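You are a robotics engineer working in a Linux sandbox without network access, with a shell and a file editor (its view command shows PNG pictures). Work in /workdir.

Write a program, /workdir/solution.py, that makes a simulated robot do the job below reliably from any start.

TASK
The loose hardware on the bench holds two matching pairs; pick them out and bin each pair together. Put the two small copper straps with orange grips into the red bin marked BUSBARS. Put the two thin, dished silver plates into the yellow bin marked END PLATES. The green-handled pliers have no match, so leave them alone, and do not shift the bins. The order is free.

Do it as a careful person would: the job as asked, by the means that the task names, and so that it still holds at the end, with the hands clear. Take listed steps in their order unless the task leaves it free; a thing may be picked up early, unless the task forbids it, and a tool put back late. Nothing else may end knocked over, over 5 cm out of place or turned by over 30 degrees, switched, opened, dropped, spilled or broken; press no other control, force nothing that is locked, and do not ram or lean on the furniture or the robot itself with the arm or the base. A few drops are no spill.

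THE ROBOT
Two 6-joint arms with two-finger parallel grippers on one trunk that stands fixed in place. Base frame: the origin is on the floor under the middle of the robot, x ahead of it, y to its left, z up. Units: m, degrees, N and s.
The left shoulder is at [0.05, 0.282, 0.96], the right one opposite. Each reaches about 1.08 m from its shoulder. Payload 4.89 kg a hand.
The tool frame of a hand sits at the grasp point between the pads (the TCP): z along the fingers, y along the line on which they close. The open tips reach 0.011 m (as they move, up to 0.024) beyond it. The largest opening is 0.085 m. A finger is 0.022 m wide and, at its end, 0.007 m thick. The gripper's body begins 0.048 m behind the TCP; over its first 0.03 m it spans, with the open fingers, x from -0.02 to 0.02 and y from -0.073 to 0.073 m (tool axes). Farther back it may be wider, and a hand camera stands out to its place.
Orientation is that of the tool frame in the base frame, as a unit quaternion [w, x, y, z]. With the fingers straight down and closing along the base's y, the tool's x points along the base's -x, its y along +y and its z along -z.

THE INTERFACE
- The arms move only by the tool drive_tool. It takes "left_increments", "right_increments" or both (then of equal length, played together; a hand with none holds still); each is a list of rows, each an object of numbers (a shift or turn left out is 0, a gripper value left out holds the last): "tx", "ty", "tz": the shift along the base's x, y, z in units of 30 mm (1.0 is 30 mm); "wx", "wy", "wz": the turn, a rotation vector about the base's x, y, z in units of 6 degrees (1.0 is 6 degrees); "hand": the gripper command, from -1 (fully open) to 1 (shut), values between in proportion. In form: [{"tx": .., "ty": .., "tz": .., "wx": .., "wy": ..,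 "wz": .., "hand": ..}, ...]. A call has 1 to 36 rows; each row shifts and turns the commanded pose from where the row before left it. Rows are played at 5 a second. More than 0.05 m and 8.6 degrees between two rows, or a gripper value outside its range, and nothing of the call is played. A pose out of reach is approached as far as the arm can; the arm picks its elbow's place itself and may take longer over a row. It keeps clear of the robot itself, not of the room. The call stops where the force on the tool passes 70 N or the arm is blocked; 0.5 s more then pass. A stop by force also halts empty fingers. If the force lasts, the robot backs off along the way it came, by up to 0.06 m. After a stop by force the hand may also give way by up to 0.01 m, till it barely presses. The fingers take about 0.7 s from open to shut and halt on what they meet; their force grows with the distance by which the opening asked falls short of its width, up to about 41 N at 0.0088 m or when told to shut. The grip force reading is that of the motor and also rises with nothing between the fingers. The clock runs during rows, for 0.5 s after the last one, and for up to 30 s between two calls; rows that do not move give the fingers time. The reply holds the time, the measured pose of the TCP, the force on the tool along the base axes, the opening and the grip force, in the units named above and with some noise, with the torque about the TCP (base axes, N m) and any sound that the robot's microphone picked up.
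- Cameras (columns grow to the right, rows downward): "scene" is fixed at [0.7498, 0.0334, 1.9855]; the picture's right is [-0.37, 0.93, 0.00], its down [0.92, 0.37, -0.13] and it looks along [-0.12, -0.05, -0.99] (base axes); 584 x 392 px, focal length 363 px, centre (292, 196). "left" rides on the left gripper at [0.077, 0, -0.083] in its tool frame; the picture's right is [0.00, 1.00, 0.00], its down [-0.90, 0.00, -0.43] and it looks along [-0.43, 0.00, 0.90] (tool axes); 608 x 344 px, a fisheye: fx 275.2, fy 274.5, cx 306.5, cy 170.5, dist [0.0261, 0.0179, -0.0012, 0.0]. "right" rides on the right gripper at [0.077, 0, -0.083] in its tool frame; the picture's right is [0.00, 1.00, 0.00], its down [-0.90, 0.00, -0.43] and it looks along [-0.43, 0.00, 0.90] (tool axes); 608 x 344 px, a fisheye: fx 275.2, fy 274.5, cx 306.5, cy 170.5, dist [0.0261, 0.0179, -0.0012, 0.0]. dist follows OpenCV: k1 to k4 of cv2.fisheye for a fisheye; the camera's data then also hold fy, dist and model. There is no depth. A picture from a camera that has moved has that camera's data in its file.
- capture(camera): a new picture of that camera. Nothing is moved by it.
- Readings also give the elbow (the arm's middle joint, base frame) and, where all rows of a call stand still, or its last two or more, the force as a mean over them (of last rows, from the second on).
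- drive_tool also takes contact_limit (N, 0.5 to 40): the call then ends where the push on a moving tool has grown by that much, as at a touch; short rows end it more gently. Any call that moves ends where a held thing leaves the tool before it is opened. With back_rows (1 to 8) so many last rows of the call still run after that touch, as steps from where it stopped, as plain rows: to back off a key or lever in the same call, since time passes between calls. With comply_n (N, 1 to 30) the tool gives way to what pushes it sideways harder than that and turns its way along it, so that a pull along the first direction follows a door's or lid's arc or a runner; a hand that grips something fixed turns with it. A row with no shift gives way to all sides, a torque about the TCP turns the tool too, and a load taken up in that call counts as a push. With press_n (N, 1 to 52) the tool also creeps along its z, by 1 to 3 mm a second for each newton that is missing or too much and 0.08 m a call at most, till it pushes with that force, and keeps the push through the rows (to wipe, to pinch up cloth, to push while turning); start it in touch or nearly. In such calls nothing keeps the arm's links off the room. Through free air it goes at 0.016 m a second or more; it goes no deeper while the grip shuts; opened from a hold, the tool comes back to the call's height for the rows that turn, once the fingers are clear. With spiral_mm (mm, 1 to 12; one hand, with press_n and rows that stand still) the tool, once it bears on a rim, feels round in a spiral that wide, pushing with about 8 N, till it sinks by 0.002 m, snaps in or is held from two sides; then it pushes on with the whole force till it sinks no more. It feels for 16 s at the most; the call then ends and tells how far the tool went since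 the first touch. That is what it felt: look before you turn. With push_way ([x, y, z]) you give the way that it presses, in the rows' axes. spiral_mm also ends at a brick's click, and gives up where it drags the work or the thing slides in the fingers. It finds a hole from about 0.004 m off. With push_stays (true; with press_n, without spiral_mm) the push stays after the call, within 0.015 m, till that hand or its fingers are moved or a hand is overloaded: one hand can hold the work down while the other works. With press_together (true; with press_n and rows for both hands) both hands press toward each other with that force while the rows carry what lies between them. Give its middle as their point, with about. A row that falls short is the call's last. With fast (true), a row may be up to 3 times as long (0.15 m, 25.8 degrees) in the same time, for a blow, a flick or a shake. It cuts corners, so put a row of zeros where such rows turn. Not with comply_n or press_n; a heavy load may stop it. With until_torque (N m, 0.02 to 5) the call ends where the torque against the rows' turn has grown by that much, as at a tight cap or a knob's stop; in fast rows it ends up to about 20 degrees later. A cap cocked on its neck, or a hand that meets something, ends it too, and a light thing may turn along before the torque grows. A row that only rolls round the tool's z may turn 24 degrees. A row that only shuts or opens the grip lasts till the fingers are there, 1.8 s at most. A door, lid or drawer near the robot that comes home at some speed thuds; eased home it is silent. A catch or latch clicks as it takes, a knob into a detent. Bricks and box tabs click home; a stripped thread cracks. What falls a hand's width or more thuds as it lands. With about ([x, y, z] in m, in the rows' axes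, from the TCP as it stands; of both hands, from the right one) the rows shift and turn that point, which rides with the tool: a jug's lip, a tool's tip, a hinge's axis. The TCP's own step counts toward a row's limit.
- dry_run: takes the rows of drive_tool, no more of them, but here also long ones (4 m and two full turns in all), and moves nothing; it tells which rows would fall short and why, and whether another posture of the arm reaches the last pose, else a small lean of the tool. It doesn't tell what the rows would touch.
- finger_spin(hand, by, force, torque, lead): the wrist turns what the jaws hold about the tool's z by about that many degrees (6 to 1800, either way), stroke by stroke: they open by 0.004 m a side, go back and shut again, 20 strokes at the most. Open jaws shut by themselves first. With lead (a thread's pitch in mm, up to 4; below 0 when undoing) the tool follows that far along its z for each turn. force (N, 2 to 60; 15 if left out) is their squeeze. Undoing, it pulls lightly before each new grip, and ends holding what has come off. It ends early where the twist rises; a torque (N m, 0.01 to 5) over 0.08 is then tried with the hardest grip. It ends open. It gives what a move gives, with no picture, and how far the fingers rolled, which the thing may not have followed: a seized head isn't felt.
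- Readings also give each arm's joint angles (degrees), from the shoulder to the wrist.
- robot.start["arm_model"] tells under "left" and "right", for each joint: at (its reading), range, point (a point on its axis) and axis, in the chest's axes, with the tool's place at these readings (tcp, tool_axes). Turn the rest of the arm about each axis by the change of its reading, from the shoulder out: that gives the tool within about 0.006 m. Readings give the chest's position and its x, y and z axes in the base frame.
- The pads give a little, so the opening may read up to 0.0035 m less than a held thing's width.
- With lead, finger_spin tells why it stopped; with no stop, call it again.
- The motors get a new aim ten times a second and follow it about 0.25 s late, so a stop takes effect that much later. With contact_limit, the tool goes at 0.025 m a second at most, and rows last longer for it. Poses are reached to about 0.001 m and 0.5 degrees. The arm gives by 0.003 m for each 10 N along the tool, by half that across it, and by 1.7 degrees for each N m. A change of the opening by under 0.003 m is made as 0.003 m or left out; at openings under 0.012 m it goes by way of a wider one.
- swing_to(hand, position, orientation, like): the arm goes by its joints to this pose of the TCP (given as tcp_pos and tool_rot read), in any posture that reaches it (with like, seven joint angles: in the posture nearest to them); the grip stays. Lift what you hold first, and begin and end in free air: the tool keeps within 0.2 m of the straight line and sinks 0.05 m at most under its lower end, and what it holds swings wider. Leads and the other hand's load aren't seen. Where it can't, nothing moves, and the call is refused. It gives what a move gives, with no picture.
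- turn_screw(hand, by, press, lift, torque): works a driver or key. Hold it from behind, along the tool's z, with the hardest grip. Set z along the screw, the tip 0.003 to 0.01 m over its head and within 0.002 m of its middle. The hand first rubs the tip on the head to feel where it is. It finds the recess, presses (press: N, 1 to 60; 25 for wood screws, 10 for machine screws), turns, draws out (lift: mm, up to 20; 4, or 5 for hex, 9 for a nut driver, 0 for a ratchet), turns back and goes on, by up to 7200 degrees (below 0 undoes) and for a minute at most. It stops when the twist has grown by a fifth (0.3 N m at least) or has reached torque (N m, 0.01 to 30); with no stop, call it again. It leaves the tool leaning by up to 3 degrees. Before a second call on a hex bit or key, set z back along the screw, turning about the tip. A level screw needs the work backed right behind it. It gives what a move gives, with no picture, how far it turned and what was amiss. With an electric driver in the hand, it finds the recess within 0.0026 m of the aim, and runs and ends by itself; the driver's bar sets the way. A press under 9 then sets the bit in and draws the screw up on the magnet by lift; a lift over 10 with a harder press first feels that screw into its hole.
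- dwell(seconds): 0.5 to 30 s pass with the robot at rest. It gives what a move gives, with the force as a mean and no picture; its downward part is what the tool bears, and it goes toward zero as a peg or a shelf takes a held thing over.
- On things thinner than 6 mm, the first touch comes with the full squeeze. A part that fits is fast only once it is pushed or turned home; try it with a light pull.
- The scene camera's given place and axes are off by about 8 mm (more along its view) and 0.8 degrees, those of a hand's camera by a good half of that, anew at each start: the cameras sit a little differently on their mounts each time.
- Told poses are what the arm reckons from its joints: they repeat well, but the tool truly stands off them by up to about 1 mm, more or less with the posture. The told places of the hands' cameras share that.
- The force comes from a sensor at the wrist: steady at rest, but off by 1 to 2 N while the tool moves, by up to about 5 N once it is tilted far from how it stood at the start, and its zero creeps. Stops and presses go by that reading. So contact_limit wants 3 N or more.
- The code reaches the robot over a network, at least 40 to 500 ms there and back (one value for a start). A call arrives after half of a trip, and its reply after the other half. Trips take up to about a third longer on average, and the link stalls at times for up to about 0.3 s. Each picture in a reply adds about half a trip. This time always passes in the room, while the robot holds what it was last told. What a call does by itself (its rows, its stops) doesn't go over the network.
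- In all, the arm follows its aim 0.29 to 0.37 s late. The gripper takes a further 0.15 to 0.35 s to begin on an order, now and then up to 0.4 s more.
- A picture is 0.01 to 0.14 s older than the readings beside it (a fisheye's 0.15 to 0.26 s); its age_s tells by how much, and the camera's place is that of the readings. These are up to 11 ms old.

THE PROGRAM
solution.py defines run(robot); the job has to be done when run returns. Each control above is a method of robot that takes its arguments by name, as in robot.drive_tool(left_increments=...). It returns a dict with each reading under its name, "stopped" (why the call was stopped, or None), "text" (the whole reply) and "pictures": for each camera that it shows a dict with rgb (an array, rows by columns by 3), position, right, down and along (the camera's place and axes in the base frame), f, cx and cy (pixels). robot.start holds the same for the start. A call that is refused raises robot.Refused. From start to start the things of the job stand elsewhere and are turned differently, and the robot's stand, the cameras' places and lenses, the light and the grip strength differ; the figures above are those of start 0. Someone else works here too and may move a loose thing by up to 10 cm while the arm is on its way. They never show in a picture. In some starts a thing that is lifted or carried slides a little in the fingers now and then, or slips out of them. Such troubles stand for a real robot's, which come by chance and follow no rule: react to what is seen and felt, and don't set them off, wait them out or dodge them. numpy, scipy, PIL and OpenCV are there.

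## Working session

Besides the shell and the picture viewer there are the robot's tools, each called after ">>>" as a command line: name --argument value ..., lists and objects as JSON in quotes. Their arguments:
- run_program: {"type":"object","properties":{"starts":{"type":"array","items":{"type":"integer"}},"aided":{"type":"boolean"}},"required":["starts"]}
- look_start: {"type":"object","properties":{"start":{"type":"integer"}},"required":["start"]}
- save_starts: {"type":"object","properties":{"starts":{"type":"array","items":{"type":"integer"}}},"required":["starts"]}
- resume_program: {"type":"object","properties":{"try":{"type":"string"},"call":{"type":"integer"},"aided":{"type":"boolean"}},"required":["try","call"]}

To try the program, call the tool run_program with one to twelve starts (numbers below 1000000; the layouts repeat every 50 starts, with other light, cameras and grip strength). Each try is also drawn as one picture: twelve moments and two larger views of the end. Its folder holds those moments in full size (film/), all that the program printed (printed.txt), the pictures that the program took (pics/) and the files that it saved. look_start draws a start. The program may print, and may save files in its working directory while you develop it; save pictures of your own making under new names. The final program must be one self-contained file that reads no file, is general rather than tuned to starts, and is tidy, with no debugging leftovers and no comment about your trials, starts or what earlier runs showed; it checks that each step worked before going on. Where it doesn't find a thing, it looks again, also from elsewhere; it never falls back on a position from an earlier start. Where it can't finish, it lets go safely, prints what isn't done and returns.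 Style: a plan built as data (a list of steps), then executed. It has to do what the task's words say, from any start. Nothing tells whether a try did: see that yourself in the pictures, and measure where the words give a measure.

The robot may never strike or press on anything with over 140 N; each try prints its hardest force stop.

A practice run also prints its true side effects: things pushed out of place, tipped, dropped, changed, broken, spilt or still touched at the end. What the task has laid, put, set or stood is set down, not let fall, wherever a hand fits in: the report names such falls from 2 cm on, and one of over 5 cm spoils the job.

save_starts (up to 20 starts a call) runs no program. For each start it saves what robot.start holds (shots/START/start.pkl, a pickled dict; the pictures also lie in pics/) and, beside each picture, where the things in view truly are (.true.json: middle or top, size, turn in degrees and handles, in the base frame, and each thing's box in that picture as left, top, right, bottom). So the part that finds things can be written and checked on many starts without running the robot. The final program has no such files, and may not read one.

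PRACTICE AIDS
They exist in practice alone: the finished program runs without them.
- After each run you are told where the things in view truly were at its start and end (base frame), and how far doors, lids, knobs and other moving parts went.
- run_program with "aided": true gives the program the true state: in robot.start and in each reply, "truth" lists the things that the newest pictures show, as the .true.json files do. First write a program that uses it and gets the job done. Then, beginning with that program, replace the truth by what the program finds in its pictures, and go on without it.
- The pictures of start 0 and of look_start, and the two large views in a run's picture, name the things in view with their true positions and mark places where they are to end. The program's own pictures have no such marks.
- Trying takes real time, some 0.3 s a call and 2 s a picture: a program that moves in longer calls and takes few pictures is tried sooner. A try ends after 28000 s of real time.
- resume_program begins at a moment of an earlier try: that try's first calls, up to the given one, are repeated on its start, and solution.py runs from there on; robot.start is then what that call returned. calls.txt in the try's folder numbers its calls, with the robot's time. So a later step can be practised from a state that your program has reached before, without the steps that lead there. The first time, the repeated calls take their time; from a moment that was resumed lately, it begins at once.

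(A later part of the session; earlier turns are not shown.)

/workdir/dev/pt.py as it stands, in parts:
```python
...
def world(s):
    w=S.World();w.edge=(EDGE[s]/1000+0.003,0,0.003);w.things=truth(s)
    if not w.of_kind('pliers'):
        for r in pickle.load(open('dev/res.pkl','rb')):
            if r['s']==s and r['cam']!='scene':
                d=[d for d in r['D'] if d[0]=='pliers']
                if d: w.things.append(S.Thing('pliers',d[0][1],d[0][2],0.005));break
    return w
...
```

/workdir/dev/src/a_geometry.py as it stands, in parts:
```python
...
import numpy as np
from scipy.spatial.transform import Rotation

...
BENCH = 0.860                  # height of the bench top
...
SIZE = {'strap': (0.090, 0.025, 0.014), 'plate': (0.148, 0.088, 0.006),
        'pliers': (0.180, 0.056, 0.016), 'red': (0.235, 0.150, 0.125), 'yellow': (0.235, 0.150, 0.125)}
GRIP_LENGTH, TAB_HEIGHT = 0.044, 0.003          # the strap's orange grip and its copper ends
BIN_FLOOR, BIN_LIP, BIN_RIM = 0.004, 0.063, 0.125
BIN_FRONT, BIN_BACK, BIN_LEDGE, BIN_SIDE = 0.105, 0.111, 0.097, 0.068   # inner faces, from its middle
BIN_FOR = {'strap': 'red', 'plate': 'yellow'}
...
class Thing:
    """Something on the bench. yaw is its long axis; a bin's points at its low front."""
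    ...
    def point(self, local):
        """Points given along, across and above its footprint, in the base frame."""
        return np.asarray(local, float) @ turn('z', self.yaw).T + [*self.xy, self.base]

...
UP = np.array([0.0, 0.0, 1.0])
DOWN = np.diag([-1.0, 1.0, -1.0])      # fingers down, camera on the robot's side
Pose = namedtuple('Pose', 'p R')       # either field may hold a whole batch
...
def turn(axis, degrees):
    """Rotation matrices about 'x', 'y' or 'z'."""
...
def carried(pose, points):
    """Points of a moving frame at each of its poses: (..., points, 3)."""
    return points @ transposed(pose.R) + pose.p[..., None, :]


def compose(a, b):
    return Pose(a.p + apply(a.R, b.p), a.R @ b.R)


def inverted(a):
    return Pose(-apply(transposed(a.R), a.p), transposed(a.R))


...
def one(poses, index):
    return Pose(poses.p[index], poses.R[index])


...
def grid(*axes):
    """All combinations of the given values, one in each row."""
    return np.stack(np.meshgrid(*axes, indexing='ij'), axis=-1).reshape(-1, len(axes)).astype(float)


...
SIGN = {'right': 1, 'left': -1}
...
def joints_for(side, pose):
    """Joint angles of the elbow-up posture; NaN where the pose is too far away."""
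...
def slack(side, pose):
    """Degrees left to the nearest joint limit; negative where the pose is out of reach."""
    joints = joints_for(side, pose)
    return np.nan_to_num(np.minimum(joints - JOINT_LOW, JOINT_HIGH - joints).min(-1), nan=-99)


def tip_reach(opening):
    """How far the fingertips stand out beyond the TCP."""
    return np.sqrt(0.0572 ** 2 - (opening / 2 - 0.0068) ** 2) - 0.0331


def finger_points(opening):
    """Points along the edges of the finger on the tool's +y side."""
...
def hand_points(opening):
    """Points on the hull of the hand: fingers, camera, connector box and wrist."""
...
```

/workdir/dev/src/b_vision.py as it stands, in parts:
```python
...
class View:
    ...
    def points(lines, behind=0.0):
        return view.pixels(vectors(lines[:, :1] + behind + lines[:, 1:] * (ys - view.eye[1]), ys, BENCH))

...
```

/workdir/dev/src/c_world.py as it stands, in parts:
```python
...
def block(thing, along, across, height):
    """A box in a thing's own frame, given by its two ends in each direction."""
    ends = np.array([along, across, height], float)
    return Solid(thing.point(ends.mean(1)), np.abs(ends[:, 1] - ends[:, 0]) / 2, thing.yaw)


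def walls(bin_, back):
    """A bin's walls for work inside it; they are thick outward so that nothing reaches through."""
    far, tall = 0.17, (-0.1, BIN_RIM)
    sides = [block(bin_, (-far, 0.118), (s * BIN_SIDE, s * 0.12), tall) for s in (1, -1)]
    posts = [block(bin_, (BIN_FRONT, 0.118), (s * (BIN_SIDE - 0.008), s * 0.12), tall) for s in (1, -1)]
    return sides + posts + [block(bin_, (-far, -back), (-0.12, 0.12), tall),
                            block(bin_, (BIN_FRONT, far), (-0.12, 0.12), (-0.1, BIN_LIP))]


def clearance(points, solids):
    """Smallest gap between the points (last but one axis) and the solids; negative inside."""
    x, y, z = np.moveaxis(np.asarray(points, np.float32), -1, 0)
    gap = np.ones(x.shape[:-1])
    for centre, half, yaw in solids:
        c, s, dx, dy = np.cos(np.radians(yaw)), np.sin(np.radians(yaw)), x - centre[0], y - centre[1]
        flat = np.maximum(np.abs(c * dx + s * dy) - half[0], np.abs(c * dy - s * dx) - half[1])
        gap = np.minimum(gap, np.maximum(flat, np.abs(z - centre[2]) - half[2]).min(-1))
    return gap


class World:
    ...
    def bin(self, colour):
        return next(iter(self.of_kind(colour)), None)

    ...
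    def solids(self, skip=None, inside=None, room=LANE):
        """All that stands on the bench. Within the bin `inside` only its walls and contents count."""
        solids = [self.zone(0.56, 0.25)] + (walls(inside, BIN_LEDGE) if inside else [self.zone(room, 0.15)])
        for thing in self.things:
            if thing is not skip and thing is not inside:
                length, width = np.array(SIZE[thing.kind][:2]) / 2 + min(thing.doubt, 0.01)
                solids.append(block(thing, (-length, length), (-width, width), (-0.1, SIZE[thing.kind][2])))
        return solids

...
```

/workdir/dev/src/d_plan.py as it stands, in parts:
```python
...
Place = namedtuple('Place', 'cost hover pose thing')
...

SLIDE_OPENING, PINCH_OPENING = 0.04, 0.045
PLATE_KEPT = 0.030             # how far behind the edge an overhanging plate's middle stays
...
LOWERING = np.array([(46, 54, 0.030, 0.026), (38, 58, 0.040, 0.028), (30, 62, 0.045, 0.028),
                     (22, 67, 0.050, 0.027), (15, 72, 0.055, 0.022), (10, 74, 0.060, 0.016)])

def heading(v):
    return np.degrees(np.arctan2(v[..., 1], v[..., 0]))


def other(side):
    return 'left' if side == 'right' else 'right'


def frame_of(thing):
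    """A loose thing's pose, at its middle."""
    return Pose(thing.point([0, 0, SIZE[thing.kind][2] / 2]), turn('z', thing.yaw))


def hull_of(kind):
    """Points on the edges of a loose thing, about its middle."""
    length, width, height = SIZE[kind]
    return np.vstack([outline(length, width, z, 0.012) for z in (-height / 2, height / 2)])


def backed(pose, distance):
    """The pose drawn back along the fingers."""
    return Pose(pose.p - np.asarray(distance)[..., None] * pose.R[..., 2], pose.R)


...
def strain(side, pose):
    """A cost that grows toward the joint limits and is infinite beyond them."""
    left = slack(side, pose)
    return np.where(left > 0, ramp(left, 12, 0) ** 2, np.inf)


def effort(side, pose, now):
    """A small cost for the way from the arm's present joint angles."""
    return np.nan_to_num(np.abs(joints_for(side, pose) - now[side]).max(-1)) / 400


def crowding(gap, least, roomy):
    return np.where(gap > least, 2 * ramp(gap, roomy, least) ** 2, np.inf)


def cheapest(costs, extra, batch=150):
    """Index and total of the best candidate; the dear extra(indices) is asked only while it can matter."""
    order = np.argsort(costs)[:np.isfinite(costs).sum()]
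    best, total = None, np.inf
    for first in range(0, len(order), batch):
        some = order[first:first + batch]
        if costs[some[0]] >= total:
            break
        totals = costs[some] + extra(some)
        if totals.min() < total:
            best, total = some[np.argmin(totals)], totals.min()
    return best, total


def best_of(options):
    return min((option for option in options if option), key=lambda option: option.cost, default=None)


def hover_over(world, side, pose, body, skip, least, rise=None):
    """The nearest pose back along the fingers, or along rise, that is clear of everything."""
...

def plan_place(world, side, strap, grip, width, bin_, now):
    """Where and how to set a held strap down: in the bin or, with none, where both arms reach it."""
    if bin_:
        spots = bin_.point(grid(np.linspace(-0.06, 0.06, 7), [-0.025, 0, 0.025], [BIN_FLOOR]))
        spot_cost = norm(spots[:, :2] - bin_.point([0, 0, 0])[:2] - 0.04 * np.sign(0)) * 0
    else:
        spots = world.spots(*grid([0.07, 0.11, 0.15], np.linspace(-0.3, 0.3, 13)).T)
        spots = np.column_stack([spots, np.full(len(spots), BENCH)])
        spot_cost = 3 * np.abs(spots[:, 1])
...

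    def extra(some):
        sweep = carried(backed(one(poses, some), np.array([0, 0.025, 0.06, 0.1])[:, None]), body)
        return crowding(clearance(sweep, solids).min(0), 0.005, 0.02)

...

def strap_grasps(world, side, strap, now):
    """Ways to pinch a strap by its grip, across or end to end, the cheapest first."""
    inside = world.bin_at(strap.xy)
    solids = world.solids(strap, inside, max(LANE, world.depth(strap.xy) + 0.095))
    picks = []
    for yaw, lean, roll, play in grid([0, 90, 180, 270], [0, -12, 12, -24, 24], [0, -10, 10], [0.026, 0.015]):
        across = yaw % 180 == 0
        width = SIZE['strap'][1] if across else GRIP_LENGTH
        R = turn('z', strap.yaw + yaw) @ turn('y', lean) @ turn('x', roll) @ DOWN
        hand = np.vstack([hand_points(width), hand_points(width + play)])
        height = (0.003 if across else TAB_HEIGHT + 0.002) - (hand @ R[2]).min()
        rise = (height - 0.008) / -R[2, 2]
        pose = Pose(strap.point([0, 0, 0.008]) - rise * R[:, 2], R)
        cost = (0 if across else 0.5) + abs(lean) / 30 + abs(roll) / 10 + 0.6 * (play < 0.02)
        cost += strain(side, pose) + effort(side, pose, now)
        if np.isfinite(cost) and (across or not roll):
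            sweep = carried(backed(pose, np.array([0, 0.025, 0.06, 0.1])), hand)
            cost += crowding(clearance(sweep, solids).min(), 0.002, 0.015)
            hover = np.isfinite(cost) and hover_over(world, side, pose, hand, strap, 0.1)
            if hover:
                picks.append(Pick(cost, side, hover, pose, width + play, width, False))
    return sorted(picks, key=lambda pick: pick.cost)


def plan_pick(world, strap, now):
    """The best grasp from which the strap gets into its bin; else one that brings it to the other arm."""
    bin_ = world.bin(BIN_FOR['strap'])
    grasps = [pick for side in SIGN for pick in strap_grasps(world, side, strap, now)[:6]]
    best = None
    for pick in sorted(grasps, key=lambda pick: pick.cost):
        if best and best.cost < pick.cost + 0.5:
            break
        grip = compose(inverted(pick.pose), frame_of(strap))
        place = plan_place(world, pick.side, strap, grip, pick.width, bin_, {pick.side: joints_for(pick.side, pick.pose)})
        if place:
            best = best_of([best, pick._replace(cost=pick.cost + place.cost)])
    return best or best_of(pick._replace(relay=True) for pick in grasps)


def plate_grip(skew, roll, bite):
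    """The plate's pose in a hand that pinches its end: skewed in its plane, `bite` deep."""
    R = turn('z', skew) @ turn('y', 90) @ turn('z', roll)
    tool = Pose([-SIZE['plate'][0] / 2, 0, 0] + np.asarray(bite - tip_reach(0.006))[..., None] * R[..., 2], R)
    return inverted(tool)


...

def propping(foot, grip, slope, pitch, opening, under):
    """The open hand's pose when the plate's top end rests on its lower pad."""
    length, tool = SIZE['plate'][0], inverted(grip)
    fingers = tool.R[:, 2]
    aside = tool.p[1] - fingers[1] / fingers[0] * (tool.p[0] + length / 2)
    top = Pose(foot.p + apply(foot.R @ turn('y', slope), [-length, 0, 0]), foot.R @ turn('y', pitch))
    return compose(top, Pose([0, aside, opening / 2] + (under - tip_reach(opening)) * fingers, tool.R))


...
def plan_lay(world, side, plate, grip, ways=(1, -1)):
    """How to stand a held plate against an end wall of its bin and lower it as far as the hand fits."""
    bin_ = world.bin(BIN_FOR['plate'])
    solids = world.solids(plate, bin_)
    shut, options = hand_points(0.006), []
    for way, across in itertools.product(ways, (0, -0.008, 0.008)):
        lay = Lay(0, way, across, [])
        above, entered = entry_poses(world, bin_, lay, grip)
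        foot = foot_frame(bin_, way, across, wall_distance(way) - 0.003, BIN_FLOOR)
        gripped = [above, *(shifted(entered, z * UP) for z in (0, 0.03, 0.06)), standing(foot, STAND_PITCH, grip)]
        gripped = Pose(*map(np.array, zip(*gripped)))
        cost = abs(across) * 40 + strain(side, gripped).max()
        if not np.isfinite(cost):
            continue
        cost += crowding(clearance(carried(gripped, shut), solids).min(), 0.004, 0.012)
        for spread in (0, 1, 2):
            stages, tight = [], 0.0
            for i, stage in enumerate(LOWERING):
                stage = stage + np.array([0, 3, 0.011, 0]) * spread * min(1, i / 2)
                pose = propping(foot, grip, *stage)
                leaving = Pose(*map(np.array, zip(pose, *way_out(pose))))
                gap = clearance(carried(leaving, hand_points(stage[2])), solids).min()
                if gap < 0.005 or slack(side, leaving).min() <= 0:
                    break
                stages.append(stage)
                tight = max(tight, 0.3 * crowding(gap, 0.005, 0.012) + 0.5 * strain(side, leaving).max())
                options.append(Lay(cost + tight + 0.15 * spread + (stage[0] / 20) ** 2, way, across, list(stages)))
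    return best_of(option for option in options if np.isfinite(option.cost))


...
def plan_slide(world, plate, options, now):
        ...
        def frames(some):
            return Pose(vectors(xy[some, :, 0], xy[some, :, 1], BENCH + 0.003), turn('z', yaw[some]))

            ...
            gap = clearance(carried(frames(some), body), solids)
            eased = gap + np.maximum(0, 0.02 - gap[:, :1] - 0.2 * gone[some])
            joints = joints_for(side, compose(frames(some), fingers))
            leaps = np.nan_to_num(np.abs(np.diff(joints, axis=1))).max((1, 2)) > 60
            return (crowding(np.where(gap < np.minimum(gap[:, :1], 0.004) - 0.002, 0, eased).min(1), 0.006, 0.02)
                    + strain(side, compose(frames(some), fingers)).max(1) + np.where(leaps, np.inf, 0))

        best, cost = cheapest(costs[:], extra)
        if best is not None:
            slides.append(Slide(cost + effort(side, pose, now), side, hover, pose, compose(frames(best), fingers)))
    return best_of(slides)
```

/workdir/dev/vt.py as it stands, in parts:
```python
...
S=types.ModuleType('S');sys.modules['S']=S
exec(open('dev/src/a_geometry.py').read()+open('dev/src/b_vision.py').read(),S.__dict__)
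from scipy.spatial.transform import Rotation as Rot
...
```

```bash
cd /workdir; python - <<'E'
import re
p='dev/src/c_world.py';s=open(p).read()
a=s.index('def walls(');b=s.index('def clearance(')
s=s[:a]+'''def walls(bin_):
    """A bin's walls, and around them room for whatever may stand close by, nearly as high."""
    front, back, side = SIZE[bin_.kind][0] / 2, -SIZE[bin_.kind][0] / 2, SIZE[bin_.kind][1] / 2
    tall, apron = (-0.1, BIN_RIM), (-0.1, BIN_RIM - 0.012)
    solids = [block(bin_, (back, -BIN_LEDGE), (-side, side), tall),
              block(bin_, (BIN_FRONT, 0.2), (-side, side), (-0.1, BIN_LIP))]
    for s in (1, -1):
        solids += [block(bin_, (back, front), (s * BIN_SIDE, s * side), tall),
                   block(bin_, (BIN_FRONT, front), (s * (BIN_SIDE - 0.008), s * side), tall),
                   block(bin_, (-0.2, 0.2), (s * side, s * 0.2), apron)]
    return solids


'''+s[b:]
s=s.replace("walls(inside, BIN_LEDGE)","walls(inside)")
s=s.replace('''        c, s, dx, dy = np.cos(np.radians(yaw)), np.sin(np.radians(yaw)), x - centre[0], y - centre[1]
''','''        centre, half, (c, s) = np.float32(centre), np.float32(half), np.float32(turn('z', yaw)[:2, 0])
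        dx, dy = x - centre[0], y - centre[1]
''').replace("np.moveaxis(np.asarray(points, np.float32), -1, 0)","np.ascontiguousarray(np.moveaxis(points, -1, 0), np.float32)")
open(p,'w').write(s)

p='dev/src/d_plan.py';s=open(p).read()
s=s.replace("(22, 67, 0.050, 0.027), (15, 72, 0.055, 0.022), (10, 74, 0.060, 0.016)])","(23, 66, 0.050, 0.026), (17, 72, 0.055, 0.016), (12, 76, 0.060, 0.005)])")
a=s.index('def cheapest(');b=s.index('def best_of(')
s=s[:a]+'''def cheapest(costs, *extras, bound=np.inf, batch=200):
    """Index and total of the best candidate; each dear extra(indices) is asked only where it can matter."""
    order, best = np.argsort(costs), None
    for first in range(0, len(order), batch):
        some = order[first:first + batch]
        totals = costs[some]
        if not totals[0] < bound:
            break
        for extra in extras:
            some, totals = some[totals < bound], totals[totals < bound]
            totals = totals + (extra(some) if len(some) else 0)
        if len(some) and totals.min() < bound:
            best, bound = some[np.argmin(totals)], totals.min()
    return best, bound


def corners_of(points):
    return points[ConvexHull(points).vertices]


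'''+s[b:]
a=s.index('def plan_place(');b=s.index('def strap_grasps(')
s=s[:a]+'''def plan_place(world, side, strap, grip, width, bin_, now, bound=np.inf):
    """Where and how to set a held strap down: in the bin or, with none, where both arms reach it."""
    if bin_:
        spots = bin_.point(grid(np.linspace(-0.05, 0.05, 5), np.linspace(-0.036, 0.036, 7), [BIN_FLOOR]))
        yaws = bin_.yaw + grid([0, 180], [-30, -15, 0, 15, 30]).sum(1) + 90 * (width < GRIP_LENGTH)
    else:
        spots = world.spots(*grid([0.07, 0.11, 0.15], np.linspace(-0.25, 0.25, 11)).T)
        spots, yaws = np.column_stack([spots, np.full(len(spots), BENCH)]), np.arange(0, 360, 30)
    leans = np.vstack([[0, 0], grid([5, 10, 16, 22, 30], np.arange(0, 360, 45))])
    spot, yaw, lean = grid(*(np.arange(len(a)) for a in (spots, yaws, leans))).astype(int).T
    tilts = turn('z', leans[:, 1]) @ turn('y', leans[:, 0]) @ turn('z', -leans[:, 1])
    hand = np.vstack([hand_points(width), finger_points(width + RELEASE), finger_points(width + RELEASE) * [1, -1, 1]])
    body = np.vstack([hand, carried(grip, hull_of('strap'))])
    height = 0.002 - (carried(inverted(grip), body) @ tilts[:, 2].T).min(0)[lean]
    middles = Pose(spots[spot] + height[:, None] * UP, turn('z', yaws)[yaw] @ tilts[lean])
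    poses = compose(middles, inverted(grip))
    drop = height - SIZE['strap'][2] / 2
    costs = np.where(drop < 0.015, 60 * drop + leans[lean, 0] / 30, np.inf)
    if not bin_:
        costs += 3 * np.abs(spots[spot, 1] - SIGN[side] * 0.1) + crowding(
            slack(other(side), Pose(spots + 0.02 * UP, DOWN))[spot], 0, 10)
    solids, corners = world.solids(strap, bin_), corners_of(body)

    def reach(some):
        pose = one(poses, some)
        return strain(side, pose) + strain(side, backed(pose, 0.19)) / 2 + effort(side, pose, now)

    def fits(some):
        return np.where(clearance(carried(one(poses, some), corners), solids) > 0.005, 0, np.inf)

    def room(some):
        sweep = carried(backed(one(poses, some), np.array([0, 0.02, 0.05, 0.09])[:, None]), body)
        return crowding(clearance(sweep, solids).min(0), 0.005, 0.015)

    best, cost = cheapest(costs, reach, fits, room, bound=bound, batch=500)
    hover = best is not None and hover_over(world, side, one(poses, best), body, strap, 0.07)
    if not hover:
        return None
    laid = Thing('strap', middles.p[best, :2], heading(middles.R[best, :, 0]), 0.006, spots[0, 2])
    return Place(cost, hover, one(poses, best), laid)


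'''+s[b:]
s=s.replace("SLIDE_OPENING, PINCH_OPENING = 0.04, 0.045","SLIDE_OPENING, PINCH_OPENING, RELEASE = 0.04, 0.045, 0.012")
s=s.replace("grid([0, 90, 180, 270], [0, -12, 12, -24, 24], [0, -10, 10], [0.026, 0.015])","grid([0, 90, 180, 270], [0, -8, 8, -16, 16, -25, 25], [0, -10, 10], [0.024, 0.014])")
s=s.replace("cost = (0 if across else 0.5) + abs(lean) / 30 + abs(roll) / 10 + 0.6 * (play < 0.02)","cost = (0 if across else 0.3) + abs(lean) / 40 + abs(roll) / 10 + 0.8 * (play < 0.02)")
a=s.index('def plan_pick(');b=s.index('def plate_grip(')
s=s[:a]+'''def plan_pick(world, strap, now):
    """The best grasp from which the strap gets into its bin; else one that brings it to the other arm."""
    grasps = sorted((pick for side in SIGN for pick in strap_grasps(world, side, strap, now)),
                    key=lambda pick: pick.cost)
    best, bound = None, np.inf
    for pick in grasps:
        if pick.cost < bound:
            grip = compose(inverted(pick.pose), frame_of(strap))
            place = plan_place(world, pick.side, strap, grip, pick.width, world.bin(BIN_FOR['strap']),
                               {pick.side: joints_for(pick.side, pick.pose)}, bound - pick.cost)
            if place:
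                best, bound = pick._replace(cost=pick.cost + place.cost), pick.cost + place.cost
    return best or best_of(pick._replace(relay=True) for pick in grasps)


'''+s[b:]
s=s.replace("""    return sorted(picks, key=lambda pick: pick.cost)
""","""    return picks
""").replace("Ways to pinch a strap by its grip, across or end to end, the cheapest first.","Ways to pinch a strap by its grip, across or end to end.")
# lay-down with a lean that changes on the way down
s=s.replace('''def propping(foot, grip, slope, pitch, opening, under):
    """The open hand's pose when the plate's top end rests on its lower pad."""
    length, tool = SIZE['plate'][0], inverted(grip)
    fingers = tool.R[:, 2]
    aside = tool.p[1] - fingers[1] / fingers[0] * (tool.p[0] + length / 2)
''','''def propping(foot, grip, slope, pitch, opening, under, lean):
    """The open hand's pose when the plate's top end rests on its lower pad."""
    length, tool = SIZE['plate'][0], inverted(grip)
    aside = tool.p[1] - tool.R[1, 2] / tool.R[0, 2] * (tool.p[0] + length / 2)
    R = turn('z', lean) @ tool.R
''').replace("Pose([0, aside, opening / 2] + (under - tip_reach(opening)) * fingers, tool.R))","Pose([0, aside, opening / 2] + (under - tip_reach(opening)) * R[:, 2], R))")
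s=s.replace('''        for spread in (0, 1, 2):
            stages, tight = [], 0.0
            for i, stage in enumerate(LOWERING):
                stage = stage + np.array([0, 3, 0.011, 0]) * spread * min(1, i / 2)
''','''        for spread, lean in itertools.product((0, 1, 2), (0, -10, 10)):
            stages, tight = [], 0.02 * abs(lean)
            for i, stage in enumerate(LOWERING):
                stage = np.append(stage, 0) + np.array([0, 3 * spread, 0.011 * spread, 0, lean]) * min(1, i / 3)
''').replace("tight = max(tight, 0.3 * crowding(gap, 0.005, 0.012) + 0.5 * strain(side, leaving).max())","tight = max(tight, 0.02 * abs(lean) + 0.3 * crowding(gap, 0.005, 0.012) + 0.5 * strain(side, leaving).max())")
a=s.index('        def extra(some):\n            gap = clearance(carried(frames');b=s.index('        if best is not None:\n            slides.append')
s=s[:a]+'''        def reach(some):
            poses = compose(frames(some), fingers)
            leaps = np.nan_to_num(np.abs(np.diff(joints_for(side, poses), axis=1))).max((1, 2))
            return np.where(leaps < 60, strain(side, poses).max(1), np.inf)

        def room(some):
            gap = clearance(carried(frames(some), body), solids)
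            eased = gap + np.maximum(0, 0.02 - gap[:, :1] - 0.2 * gone[some])
            return crowding(np.where(gap < np.minimum(gap[:, :1], 0.004) - 0.002, 0, eased).min(1), 0.006, 0.02)

        best, cost = cheapest(costs, reach, room, bound=min([np.inf] + [slide.cost for slide in slides]))
'''+s[b:]
open(p,'w').write(s)
p='dev/src/a_geometry.py';s=open(p).read()
s=s.replace("from scipy.spatial.transform import Rotation","from scipy.spatial import ConvexHull\nfrom scipy.spatial.transform import Rotation")
open(p,'w').write(s)
E
export OMP_NUM_THREADS=1; time python dev/t4.py 'range(20)' | cut -c1-190
```

```text
== 0 edge 586 red[0.93 0.1 ]/-86 yellow[ 0.92 -0.13]/-180
  strap [0.8  0.32] left cost 1.95 w 0.044 op 0.068 lean 16 relay False | place 1.05 lean 16 t 2.9
  strap [ 0.62 -0.13] left cost 4.01 w 0.044 op 0.068 lean 8 relay False | place 3.47 lean 12 t 12.2
  opts 0.4r0/-90 0.4r0/90 1.1r10/-90 1.1r10/90 2.2r-10/-90 2.3r20/-90 2.4r-10/90 2.6r20/90 t 1.5
  plate [0.69 0.09]/11 left cost 1.11 len 0.08 -> [0.62 0.06]/10 | pinch right 0.44 psi 10 from [-0.04 -0.01  0.  ] | way -1 last [12.   76.    0.06  0.01  0.  ] t 1.1
  plate [ 0.75 -0.32]/77 right cost 2.40 len 0.42 -> [0.62 0.03]/5 | pinch right 0.44 psi 5 from [-0.04 -0.    0.  ] | way -1 last [12.   76.    0.06  0.01  0.  ] t 0.6
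== 1 edge 536 red[0.84 0.04]/-80 yellow[ 0.87 -0.22]/-180
  strap [0.62 0.12] left cost 1.25 w 0.044 op 0.068 lean 8 relay False | place 0.67 lean 13 t 0.9
  strap [ 0.62 -0.09] left cost 1.87 w 0.044 op 0.068 lean 8 relay False | place 1.32 lean 7 t 3.5
  opts 0.4r0/-90 0.4r0/90 1.1r-10/-90 1.1r-10/90 1.1r10/-90 1.1r10/90 2.3r-20/90 2.3r20/-90 t 1.7
  plate [0.64 0.03]/0 left cost 1.58 len 0.07 -> [0.57 0.03]/5 | pinch right 0.72 psi 5 from [0.   0.09 0.  ] | way -1 last [12.   76.    0.06  0.01  0.  ] t 1.1
  plate [ 0.75 -0.49]/65 right cost 3.06 len 0.58 -> [0.57 0.03]/5 | pinch right 0.72 psi 5 from [0.   0.09 0.  ] | way -1 last [12.   76.    0.06  0.01  0.  ] t 0.4
== 2 edge 536 red[0.84 0.15]/98 yellow[ 0.83 -0.12]/78
  strap [0.58 0.28] left cost 1.16 w 0.044 op 0.068 lean 0 relay False | place 0.77 lean 5 t 1.4
  strap [ 0.65 -0.01] left cost 1.22 w 0.044 op 0.068 lean 8 relay False | place 0.63 lean 8 t 1.0
  opts 1.1r0/90 1.2r0/-90 1.8r-10/90 1.8r-10/-90 2.6r-20/-90 3.1r-20/90 4.1l20/-90 4.3l30/90 t 1.5
  plate [0.59 0.11]/80 left cost 3.07 len 0.36 -> [0.57 0.12]/20 | pinch right 1.15 psi 20 from [-0.04 -0.02  0.  ] | way 1 last [12.   82.    0.08  0.01  0.  ] t 1.9
  plate [ 0.6  -0.13]/-80 right cost 3.28 len 0.44 -> [0.57 0.12]/20 | pinch right 1.15 psi 20 from [-0.04 -0.02  0.  ] | way 1 last [12.   82.    0.08  0.01  0.  ] t 0.5
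== 3 edge 486 red[ 0.82 -0.07]/-101 yellow[ 0.82 -0.3 ]/-180
  strap [0.57 0.14] right cost 1.15 w 0.044 op 0.068 lean 0 relay False | place 0.78 lean 5 t 2.5
  strap [ 0.52 -0.44] right cost 1.20 w 0.044 op 0.068 lean 8 relay False | place 0.49 lean 8 t 1.4
  opts 0.4r0/-90 0.4r0/90 1.1r-10/-90 1.1r-10/90 1.1r10/-90 1.1r10/90 2.3r-20/90 2.3r20/-90 t 2.7
  plate [ 0.58 -0.1 ]/36 left cost 2.64 len 0.22 -> [0.52 0.12]/25 | pinch right 1.16 psi 25 from [0.   0.09 0.  ] | way -1 last [12.   76.    0.06  0.01  0.  ] t 2.9
  plate [ 0.64 -0.53]/-70 right cost 3.85 len 0.66 -> [0.52 0.12]/25 | pinch right 1.16 psi 25 from [0.   0.09 0.  ] | way -1 last [12.   76.    0.06  0.01  0.  ] t 0.7
== 4 edge 586 red[0.94 0.07]/-85 yellow[ 0.9  -0.25]/171
  strap [0.75 0.34] left cost 2.39 w 0.044 op 0.068 lean 25 relay False | place 1.44 lean 19 t 2.0
  strap [ 0.75 -0.02] right cost 0.17 w 0.025 op 0.049 lean 0 relay True | place 0.43 lean 0 t 11.4
  opts 0.4r0/-90 0.4r0/90 1.1r-10/-90 1.1r-10/90 1.1r10/-90 1.1r10/90 2.3r-20/90 2.3r20/-90 t 2.8
  plate [0.68 0.15]/-15 left cost 1.50 len 0.16 -> [0.62 0.  ]/0 | pinch right 0.38 psi 0 from [-0.04  0.    0.  ] | way -1 last [12.   76.    0.06  0.01  0.  ] t 1.0
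  plate [ 0.67 -0.3 ]/-43 right cost 1.92 len 0.25 -> [ 0.62 -0.06]/-5 | pinch right 0.58 psi -5 from [-0.04  0.    0.  ] | way -1 last [12.   76.    0.06  0.01  0.  ] t 0.6
== 5 edge 536 red[0.82 0.11]/-84 yellow[ 0.89 -0.22]/-61
  strap [0.64 0.02] left cost 1.01 w 0.044 op 0.068 lean 8 relay False | place 0.51 lean 8 t 2.2
  strap [ 0.6  -0.16] left cost 1.36 w 0.044 op 0.068 lean 0 relay False | place 0.86 lean 5 t 2.8
  opts 1.9r10/90 2.4r10/-90 2.6r20/90 3.1r20/-90 3.2r-20/90 4.1r-20/-90 4.3r-30/-90 4.8r30/90 t 1.3
  plate [0.61 0.13]/-4 left cost 3.08 len 0.11 -> [0.57 0.03]/-5 | pinch right 2.29 psi 5 from [0.   0.09 0.  ] | way 1 last [12.   82.    0.08  0.01  0.  ] t 1.0
  plate [ 0.61 -0.32]/-78 right cost 4.18 len 0.47 -> [0.57 0.15]/10 | pinch right 1.94 psi 20 from [-0.04 -0.02  0.  ] | way 1 last [12.   82.    0.08  0.01  0.  ] t 0.5
== 6 edge 486 red[0.83 0.11]/-64 yellow[ 0.84 -0.25]/-137
  strap [0.56 0.37] left cost 1.11 w 0.044 op 0.068 lean 8 relay False | place 0.46 lean 8 t 1.7
  strap [ 0.54 -0.07] left cost 1.26 w 0.044 op 0.068 lean 8 relay False | place 0.71 lean 6 t 1.7
  opts 0.4r0/-90 0.4r0/90 1.1r-10/-90 1.1r-10/90 1.1r10/-90 1.1r10/90 2.3r-20/90 2.3r20/-90 t 1.9
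  plate [0.59 0.2 ]/55 left cost 2.62 len 0.16 -> [0.52 0.18]/25 | pinch right 0.91 psi 25 from [0.   0.09 0.  ] | way -1 last [12.   76.    0.06  0.01  0.  ] t 6.2
  plate [ 0.64 -0.13]/88 right cost 2.92 len 0.33 -> [0.52 0.18]/25 | pinch right 0.91 psi 25 from [0.   0.09 0.  ] | way -1 last [12.   76.    0.06  0.01  0.  ] t 0.6
== 7 edge 536 red[ 0.84 -0.01]/-76 yellow[ 0.87 -0.28]/-180
  strap [0.68 0.2 ] left cost 1.33 w 0.044 op 0.068 lean 16 relay False | place 0.55 lean 16 t 2.6
  strap [ 0.59 -0.28] left cost 2.56 w 0.044 op 0.068 lean 8 relay False | place 1.92 lean 7 t 8.4
  opts 0.4r0/-90 0.4r0/90 1.1r-10/-90 1.1r-10/90 1.1r10/-90 1.1r10/90 2.3r-20/90 2.3r20/-90 t 2.9
  plate [0.66 0.01]/-82 right cost 3.02 len 0.44 -> [0.57 0.12]/15 | pinch right 0.43 psi 15 from [-0.04 -0.01  0.  ] | way -1 last [12.   76.    0.06  0.01  0.  ] t 2.1
  plate [ 0.6  -0.47]/-69 right cost 2.88 len 0.50 -> [0.57 0.03]/5 | pinch right 0.72 psi 5 from [0.   0.09 0.  ] | way -1 last [12.   76.    0.06  0.01  0.  ] t 0.7
== 8 edge 536 red[0.86 0.15]/-179 yellow[ 0.9  -0.11]/118
  strap [0.71 0.34] left cost 1.06 w 0.044 op 0.068 lean 0 relay False | place 0.68 lean 5 t 1.3
  strap [ 0.7  -0.13] left cost 1.04 w 0.044 op 0.068 lean 8 relay False | place 0.54 lean 8 t 1.8
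  opts 2.4r20/-90 3.2r20/90 4.3r30/90 5.4r30/-90 5.5r-30/90 7.2r-30/-90 t 0.9
  plate [0.63 0.19]/1 left cost 3.09 len 0.09 -> [0.57 0.12]/0 | pinch right 2.37 psi 20 from [-0.04 -0.02  0.  ] | way -1 last [ 17.    72.     0.06   0.02 -10.  ] t 0.8
  plate [ 0.68 -0.29]/-6 right cost 3.86 len 0.31 -> [ 0.57 -0.  ]/-15 | pinch right 2.73 psi 5 from [0.   0.09 0.  ] | way -1 last [ 17.    72.     0.06   0.02 -10.  ] t 0.5
== 9 edge 586 red[0.92 0.16]/-180 yellow[ 0.93 -0.11]/146
  strap [0.65 0.27] left cost 1.64 w 0.044 op 0.068 lean 8 relay False | place 1.01 lean 9 t 2.7
  strap [ 0.64 -0.07] left cost 1.69 w 0.044 op 0.068 lean 8 relay False | place 1.14 lean 13 t 4.0
  opts 2.3r20/-90 2.6r20/90 2.8r10/-90 3.6r10/90 4.3r30/90 5.4r30/-90 t 0.9
  plate [0.7  0.14]/-12 left cost 3.02 len 0.12 -> [0.62 0.06]/-10 | pinch right 2.29 psi 10 from [-0.04 -0.01  0.  ] | way -1 last [ 17.    72.     0.06   0.02 -10.  ] t 0.9
  plate [ 0.66 -0.25]/7 right cost 3.40 len 0.23 -> [ 0.62 -0.03]/-20 | pinch right 2.31 psi -0 from [-0.04  0.    0.  ] | way -1 last [ 17.    72.     0.06   0.02 -10.  ] t 0.5
== 10 edge 586 red[0.94 0.17]/-90 yellow[ 0.88 -0.15]/-74
  strap [0.77 0.36] left cost 2.04 w 0.044 op 0.068 lean 8 relay False | place 1.54 lean 13 t 2.9
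  strap [0.77 0.06] left cost 3.93 w 0.044 op 0.068 lean 8 relay False | place 3.30 lean 12 t 8.6
  opts 2.3r-20/90 3.1r20/-90 5.1r20/90 5.3r30/90 5.4r-30/90 5.5r30/-90 t 0.9
  plate [0.64 0.28]/81 left cost 4.06 len 0.33 -> [0.62 0.03]/20 | pinch right 2.30 psi 0 from [-0.04 -0.    0.  ] | way -1 last [17.   72.    0.06  0.02 10.  ] t 0.5
  plate [ 0.69 -0.25]/87 right cost 4.25 len 0.38 -> [0.62 0.12]/25 | pinch right 2.42 psi 5 from [-0.04 -0.    0.  ] | way -1 last [17.   72.    0.06  0.02 10.  ] t 0.3
== 11 edge 536 red[0.87 0.25]/-180 yellow[0.88 0.02]/66
  strap [0.63 0.6 ] left cost 1.08 w 0.044 op 0.068 lean 8 relay False | place 0.37 lean 8 t 1.6
  strap [0.62 0.03] left cost 1.33 w 0.044 op 0.068 lean 16 relay False | place 0.59 lean 16 t 2.0
  opts 3.0r-10/90 3.1r-20/90 3.5r-20/-90 3.9r-10/-90 4.8r-30/-90 5.4l30/-90 5.4l-30/-90 5.5l-30/90 t 1.0
  plate [0.68 0.42]/2 left cost 4.54 len 0.22 -> [0.57 0.24]/25 | pinch right 3.17 psi 15 from [-0.04 -0.01  0.  ] | way 1 last [23.   72.    0.07  0.03  0.  ] t 0.7
  plate [ 0.75 -0.22]/12 right cost 4.54 len 0.31 -> [0.57 0.03]/15 | pinch right 3.42 psi 5 from [0.   0.09 0.  ] | way 1 last [23.   72.    0.07  0.03  0.  ] t 0.4
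== 12 edge 486 red[0.82 0.21]/-180 yellow[ 0.88 -0.16]/107
  strap [0.55 0.26] left cost 0.93 w 0.044 op 0.068 lean 8 relay False | place 0.36 lean 8 t 1.3
  strap [0.72 0.07] left cost 3.36 w 0.025 op 0.049 lean 25 relay False | place 2.44 lean 9 t 4.3
  opts 2.3r20/-90 3.1r-20/90 4.5r20/90 4.7r30/90 5.4r30/-90 5.5r-30/90 t 1.0
  plate [0.58 0.12]/80 left cost 4.39 len 0.31 -> [0.52 0.24]/25 | pinch right 2.35 psi 45 from [-0.03 -0.03  0.  ] | way -1 last [ 17.    72.     0.06   0.02 -10.  ] t 1.9
  plate [ 0.71 -0.29]/-88 right cost 4.64 len 0.53 -> [0.52 0.21]/20 | pinch right 2.34 psi 40 from [-0.03 -0.03  0.  ] | way -1 last [ 17.    72.     0.06   0.02 -10.  ] t 0.3
== 13 edge 536 red[0.87 0.17]/90 yellow[ 0.83 -0.16]/100
  strap [0.77 0.23] left cost 3.00 w 0.044 op 0.068 lean 16 relay False | place 1.48 lean 0 t 0.8
  strap [ 0.6  -0.09] left cost 1.38 w 0.044 op 0.068 lean 8 relay False | place 0.88 lean 12 t 2.1
  opts 1.2r10/-90 1.8r-10/90 1.9r0/90 2.3r20/-90 3.1r-20/90 4.4l30/90 4.5r0/-90 5.4r30/-90 t 1.6
  plate [0.62 0.07]/63 left cost 3.04 len 0.23 -> [0.57 0.18]/20 | pinch right 1.26 psi 30 from [-0.04 -0.02  0.  ] | way -1 last [ 12.    76.     0.06   0.01 -10.  ] t 0.9
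  plate [ 0.62 -0.24]/-24 right cost 2.85 len 0.25 -> [ 0.57 -0.  ]/-5 | pinch right 1.70 psi 5 from [0.   0.09 0.  ] | way -1 last [ 12.    76.     0.06   0.01 -10.  ] t 0.5
== 14 edge 536 red[0.91 0.14]/-90 yellow[ 0.85 -0.2 ]/103
  strap [0.62 0.34] left cost 2.16 w 0.044 op 0.068 lean 8 relay False | place 1.45 lean 12 t 4.6
  strap [ 0.58 -0.13] left cost 2.90 w 0.044 op 0.068 lean 0 relay False | place 2.55 lean 16 t 11.3
  opts 1.3r10/-90 1.8r-10/90 2.3r20/-90 2.6r-10/-90 3.1r-20/90 4.9r20/90 4.9r30/90 5.4r30/-90 t 1.5
  plate [ 0.64 -0.33]/-46 right cost 3.36 len 0.31 -> [ 0.57 -0.03]/-10 | pinch right 1.96 psi 0 from [0.   0.09 0.  ] | way -1 last [ 12.    76.     0.06   0.01 -10.  ] t 0.9
  plate [0.66 0.14]/-75 left cost 3.66 len 0.37 -> [ 0.57 -0.  ]/-5 | pinch right 1.72 psi 5 from [0.   0.09 0.  ] | way -1 last [ 12.    76.     0.06   0.01 -10.  ] t 0.5
== 15 edge 536 red[0.83 0.21]/99 yellow[ 0.87 -0.04]/-180
  strap [0.69 0.46] left cost 1.06 w 0.044 op 0.068 lean 8 relay False | place 0.38 lean 8 t 0.7
  strap [0.68 0.04] left cost 3.60 w 0.025 op 0.049 lean 0 relay False | place 2.75 lean 10 t 5.2
  opts 0.4r0/-90 0.4r0/90 1.1r10/-90 1.1r10/90 1.9r-10/-90 2.1r-10/90 2.2l-10/90 2.3l-20/90 t 2.9
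  plate [0.66 0.17]/71 left cost 2.12 len 0.32 -> [0.57 0.15]/20 | pinch right 0.38 psi 20 from [-0.04 -0.02  0.  ] | way -1 last [12.   76.    0.06  0.01  0.  ] t 0.9
  plate [ 0.74 -0.22]/76 right cost 2.52 len 0.48 -> [0.57 0.15]/15 | pinch right 0.42 psi 15 from [-0.04 -0.01  0.  ] | way -1 last [12.   76.    0.06  0.01  0.  ] t 0.6
== 16 edge 536 red[ 0.85 -0.2 ]/-172 yellow[ 0.87 -0.4 ]/-180
  strap [ 0.58 -0.02] right cost 1.12 w 0.044 op 0.068 lean 8 relay False | place 0.51 lean 8 t 1.5
  strap [ 0.57 -0.31] right cost 1.11 w 0.044 op 0.068 lean 8 relay False | place 0.55 lean 13 t 1.6
  opts 0.4r0/-90 0.4r0/90 1.1r-10/-90 1.1r-10/90 1.1r10/-90 1.1r10/90 2.3r20/-90 2.4r-20/90 t 2.1
  plate [ 0.65 -0.14]/-88 right cost 3.46 len 0.44 -> [0.57 0.03]/10 | pinch right 0.88 psi 10 from [0.   0.09 0.  ] | way -1 last [12.   76.    0.06  0.01  0.  ] t 2.1
  plate [ 0.64 -0.62]/77 right cost 3.38 len 0.66 -> [0.57 0.03]/5 | pinch right 0.72 psi 5 from [0.   0.09 0.  ] | way -1 last [12.   76.    0.06  0.01  0.  ] t 0.7
== 17 edge 586 red[0.92 0.19]/-83 yellow[ 0.9  -0.19]/-24
  strap [0.66 0.23] left cost 1.75 w 0.044 op 0.068 lean 16 relay False | place 0.91 lean 16 t 3.5
  strap [ 0.66 -0.05] left cost 3.06 w 0.044 op 0.068 lean 0 relay False | place 2.48 lean 16 t 9.9
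  opts 1.1r0/-90 1.1r0/90 1.8r10/-90 1.8r10/90 2.5r-10/-90 2.6r20/90 2.8r-10/90 3.1r20/-90 t 1.5
  plate [0.69 0.06]/17 left cost 1.97 len 0.08 -> [0.62 0.09]/15 | pinch right 1.13 psi 15 from [-0.04 -0.01  0.  ] | way 1 last [12.   82.    0.08  0.01  0.  ] t 0.9
  plate [ 0.65 -0.34]/-70 right cost 2.93 len 0.37 -> [0.62 0.03]/0 | pinch right 1.15 psi 0 from [-0.04  0.    0.  ] | way 1 last [12.   82.    0.08  0.01  0.  ] t 0.5
== 18 edge 586 red[0.97 0.12]/81 yellow[ 0.93 -0.2 ]/-96
  strap [0.82 0.21] left cost 4.77 w 0.044 op 0.068 lean 25 relay False | place 2.81 lean 22 t 6.6
  strap [0.72 0.05] left cost 0.16 w 0.025 op 0.049 lean 0 relay True | place 0.29 lean 0 t 10.9
  opts 2.3r-20/90 3.1r-20/-90 4.4r-30/-90 5.4r-30/90 7.3r30/-90 t 0.9
  plate [ 0.76 -0.4 ]/-7 right cost 3.95 len 0.40 -> [ 0.62 -0.03]/15 | pinch right 2.45 psi -5 from [-0.04  0.    0.  ] | way -1 last [17.   72.    0.06  0.02 10.  ] t 0.7
  plate [0.71 0.19]/-66 left cost 4.54 len 0.45 -> [ 0.62 -0.03]/15 | pinch right 2.45 psi -5 from [-0.04  0.    0.  ] | way -1 last [17.   72.    0.06  0.02 10.  ] t 0.3
== 19 edge 586 red[0.92 0.05]/-179 yellow[ 0.9  -0.19]/-152
  strap [0.66 0.27] left cost 2.13 w 0.044 op 0.068 lean 0 relay False | place 1.70 lean 16 t 4.5
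  strap [ 0.68 -0.19] left cost 3.05 w 0.044 op 0.068 lean 8 relay False | place 1.70 lean 18 t 7.3
  opts 0.4r0/-90 0.4r0/90 1.1r-10/-90 1.1r-10/90 1.1r10/-90 1.1r10/90 2.3r-20/90 2.3r20/-90 t 2.4
  plate [ 0.79 -0.4 ]/-2 right cost 2.48 len 0.33 -> [ 0.62 -0.15]/-15 | pinch right 1.19 psi -15 from [-0.04  0.01  0.  ] | way -1 last [12.   76.    0.06  0.01  0.  ] t 0.8
  plate [0.73 0.02]/-86 left cost 2.74 len 0.41 -> [0.62 0.12]/20 | pinch right 0.38 psi 20 from [-0.04 -0.02  0.  ] | way -1 last [12.   76.    0.06  0.01  0.  ] t 0.5
real	2m3.332s
user	3m49.055s
sys	0m1.688s
```

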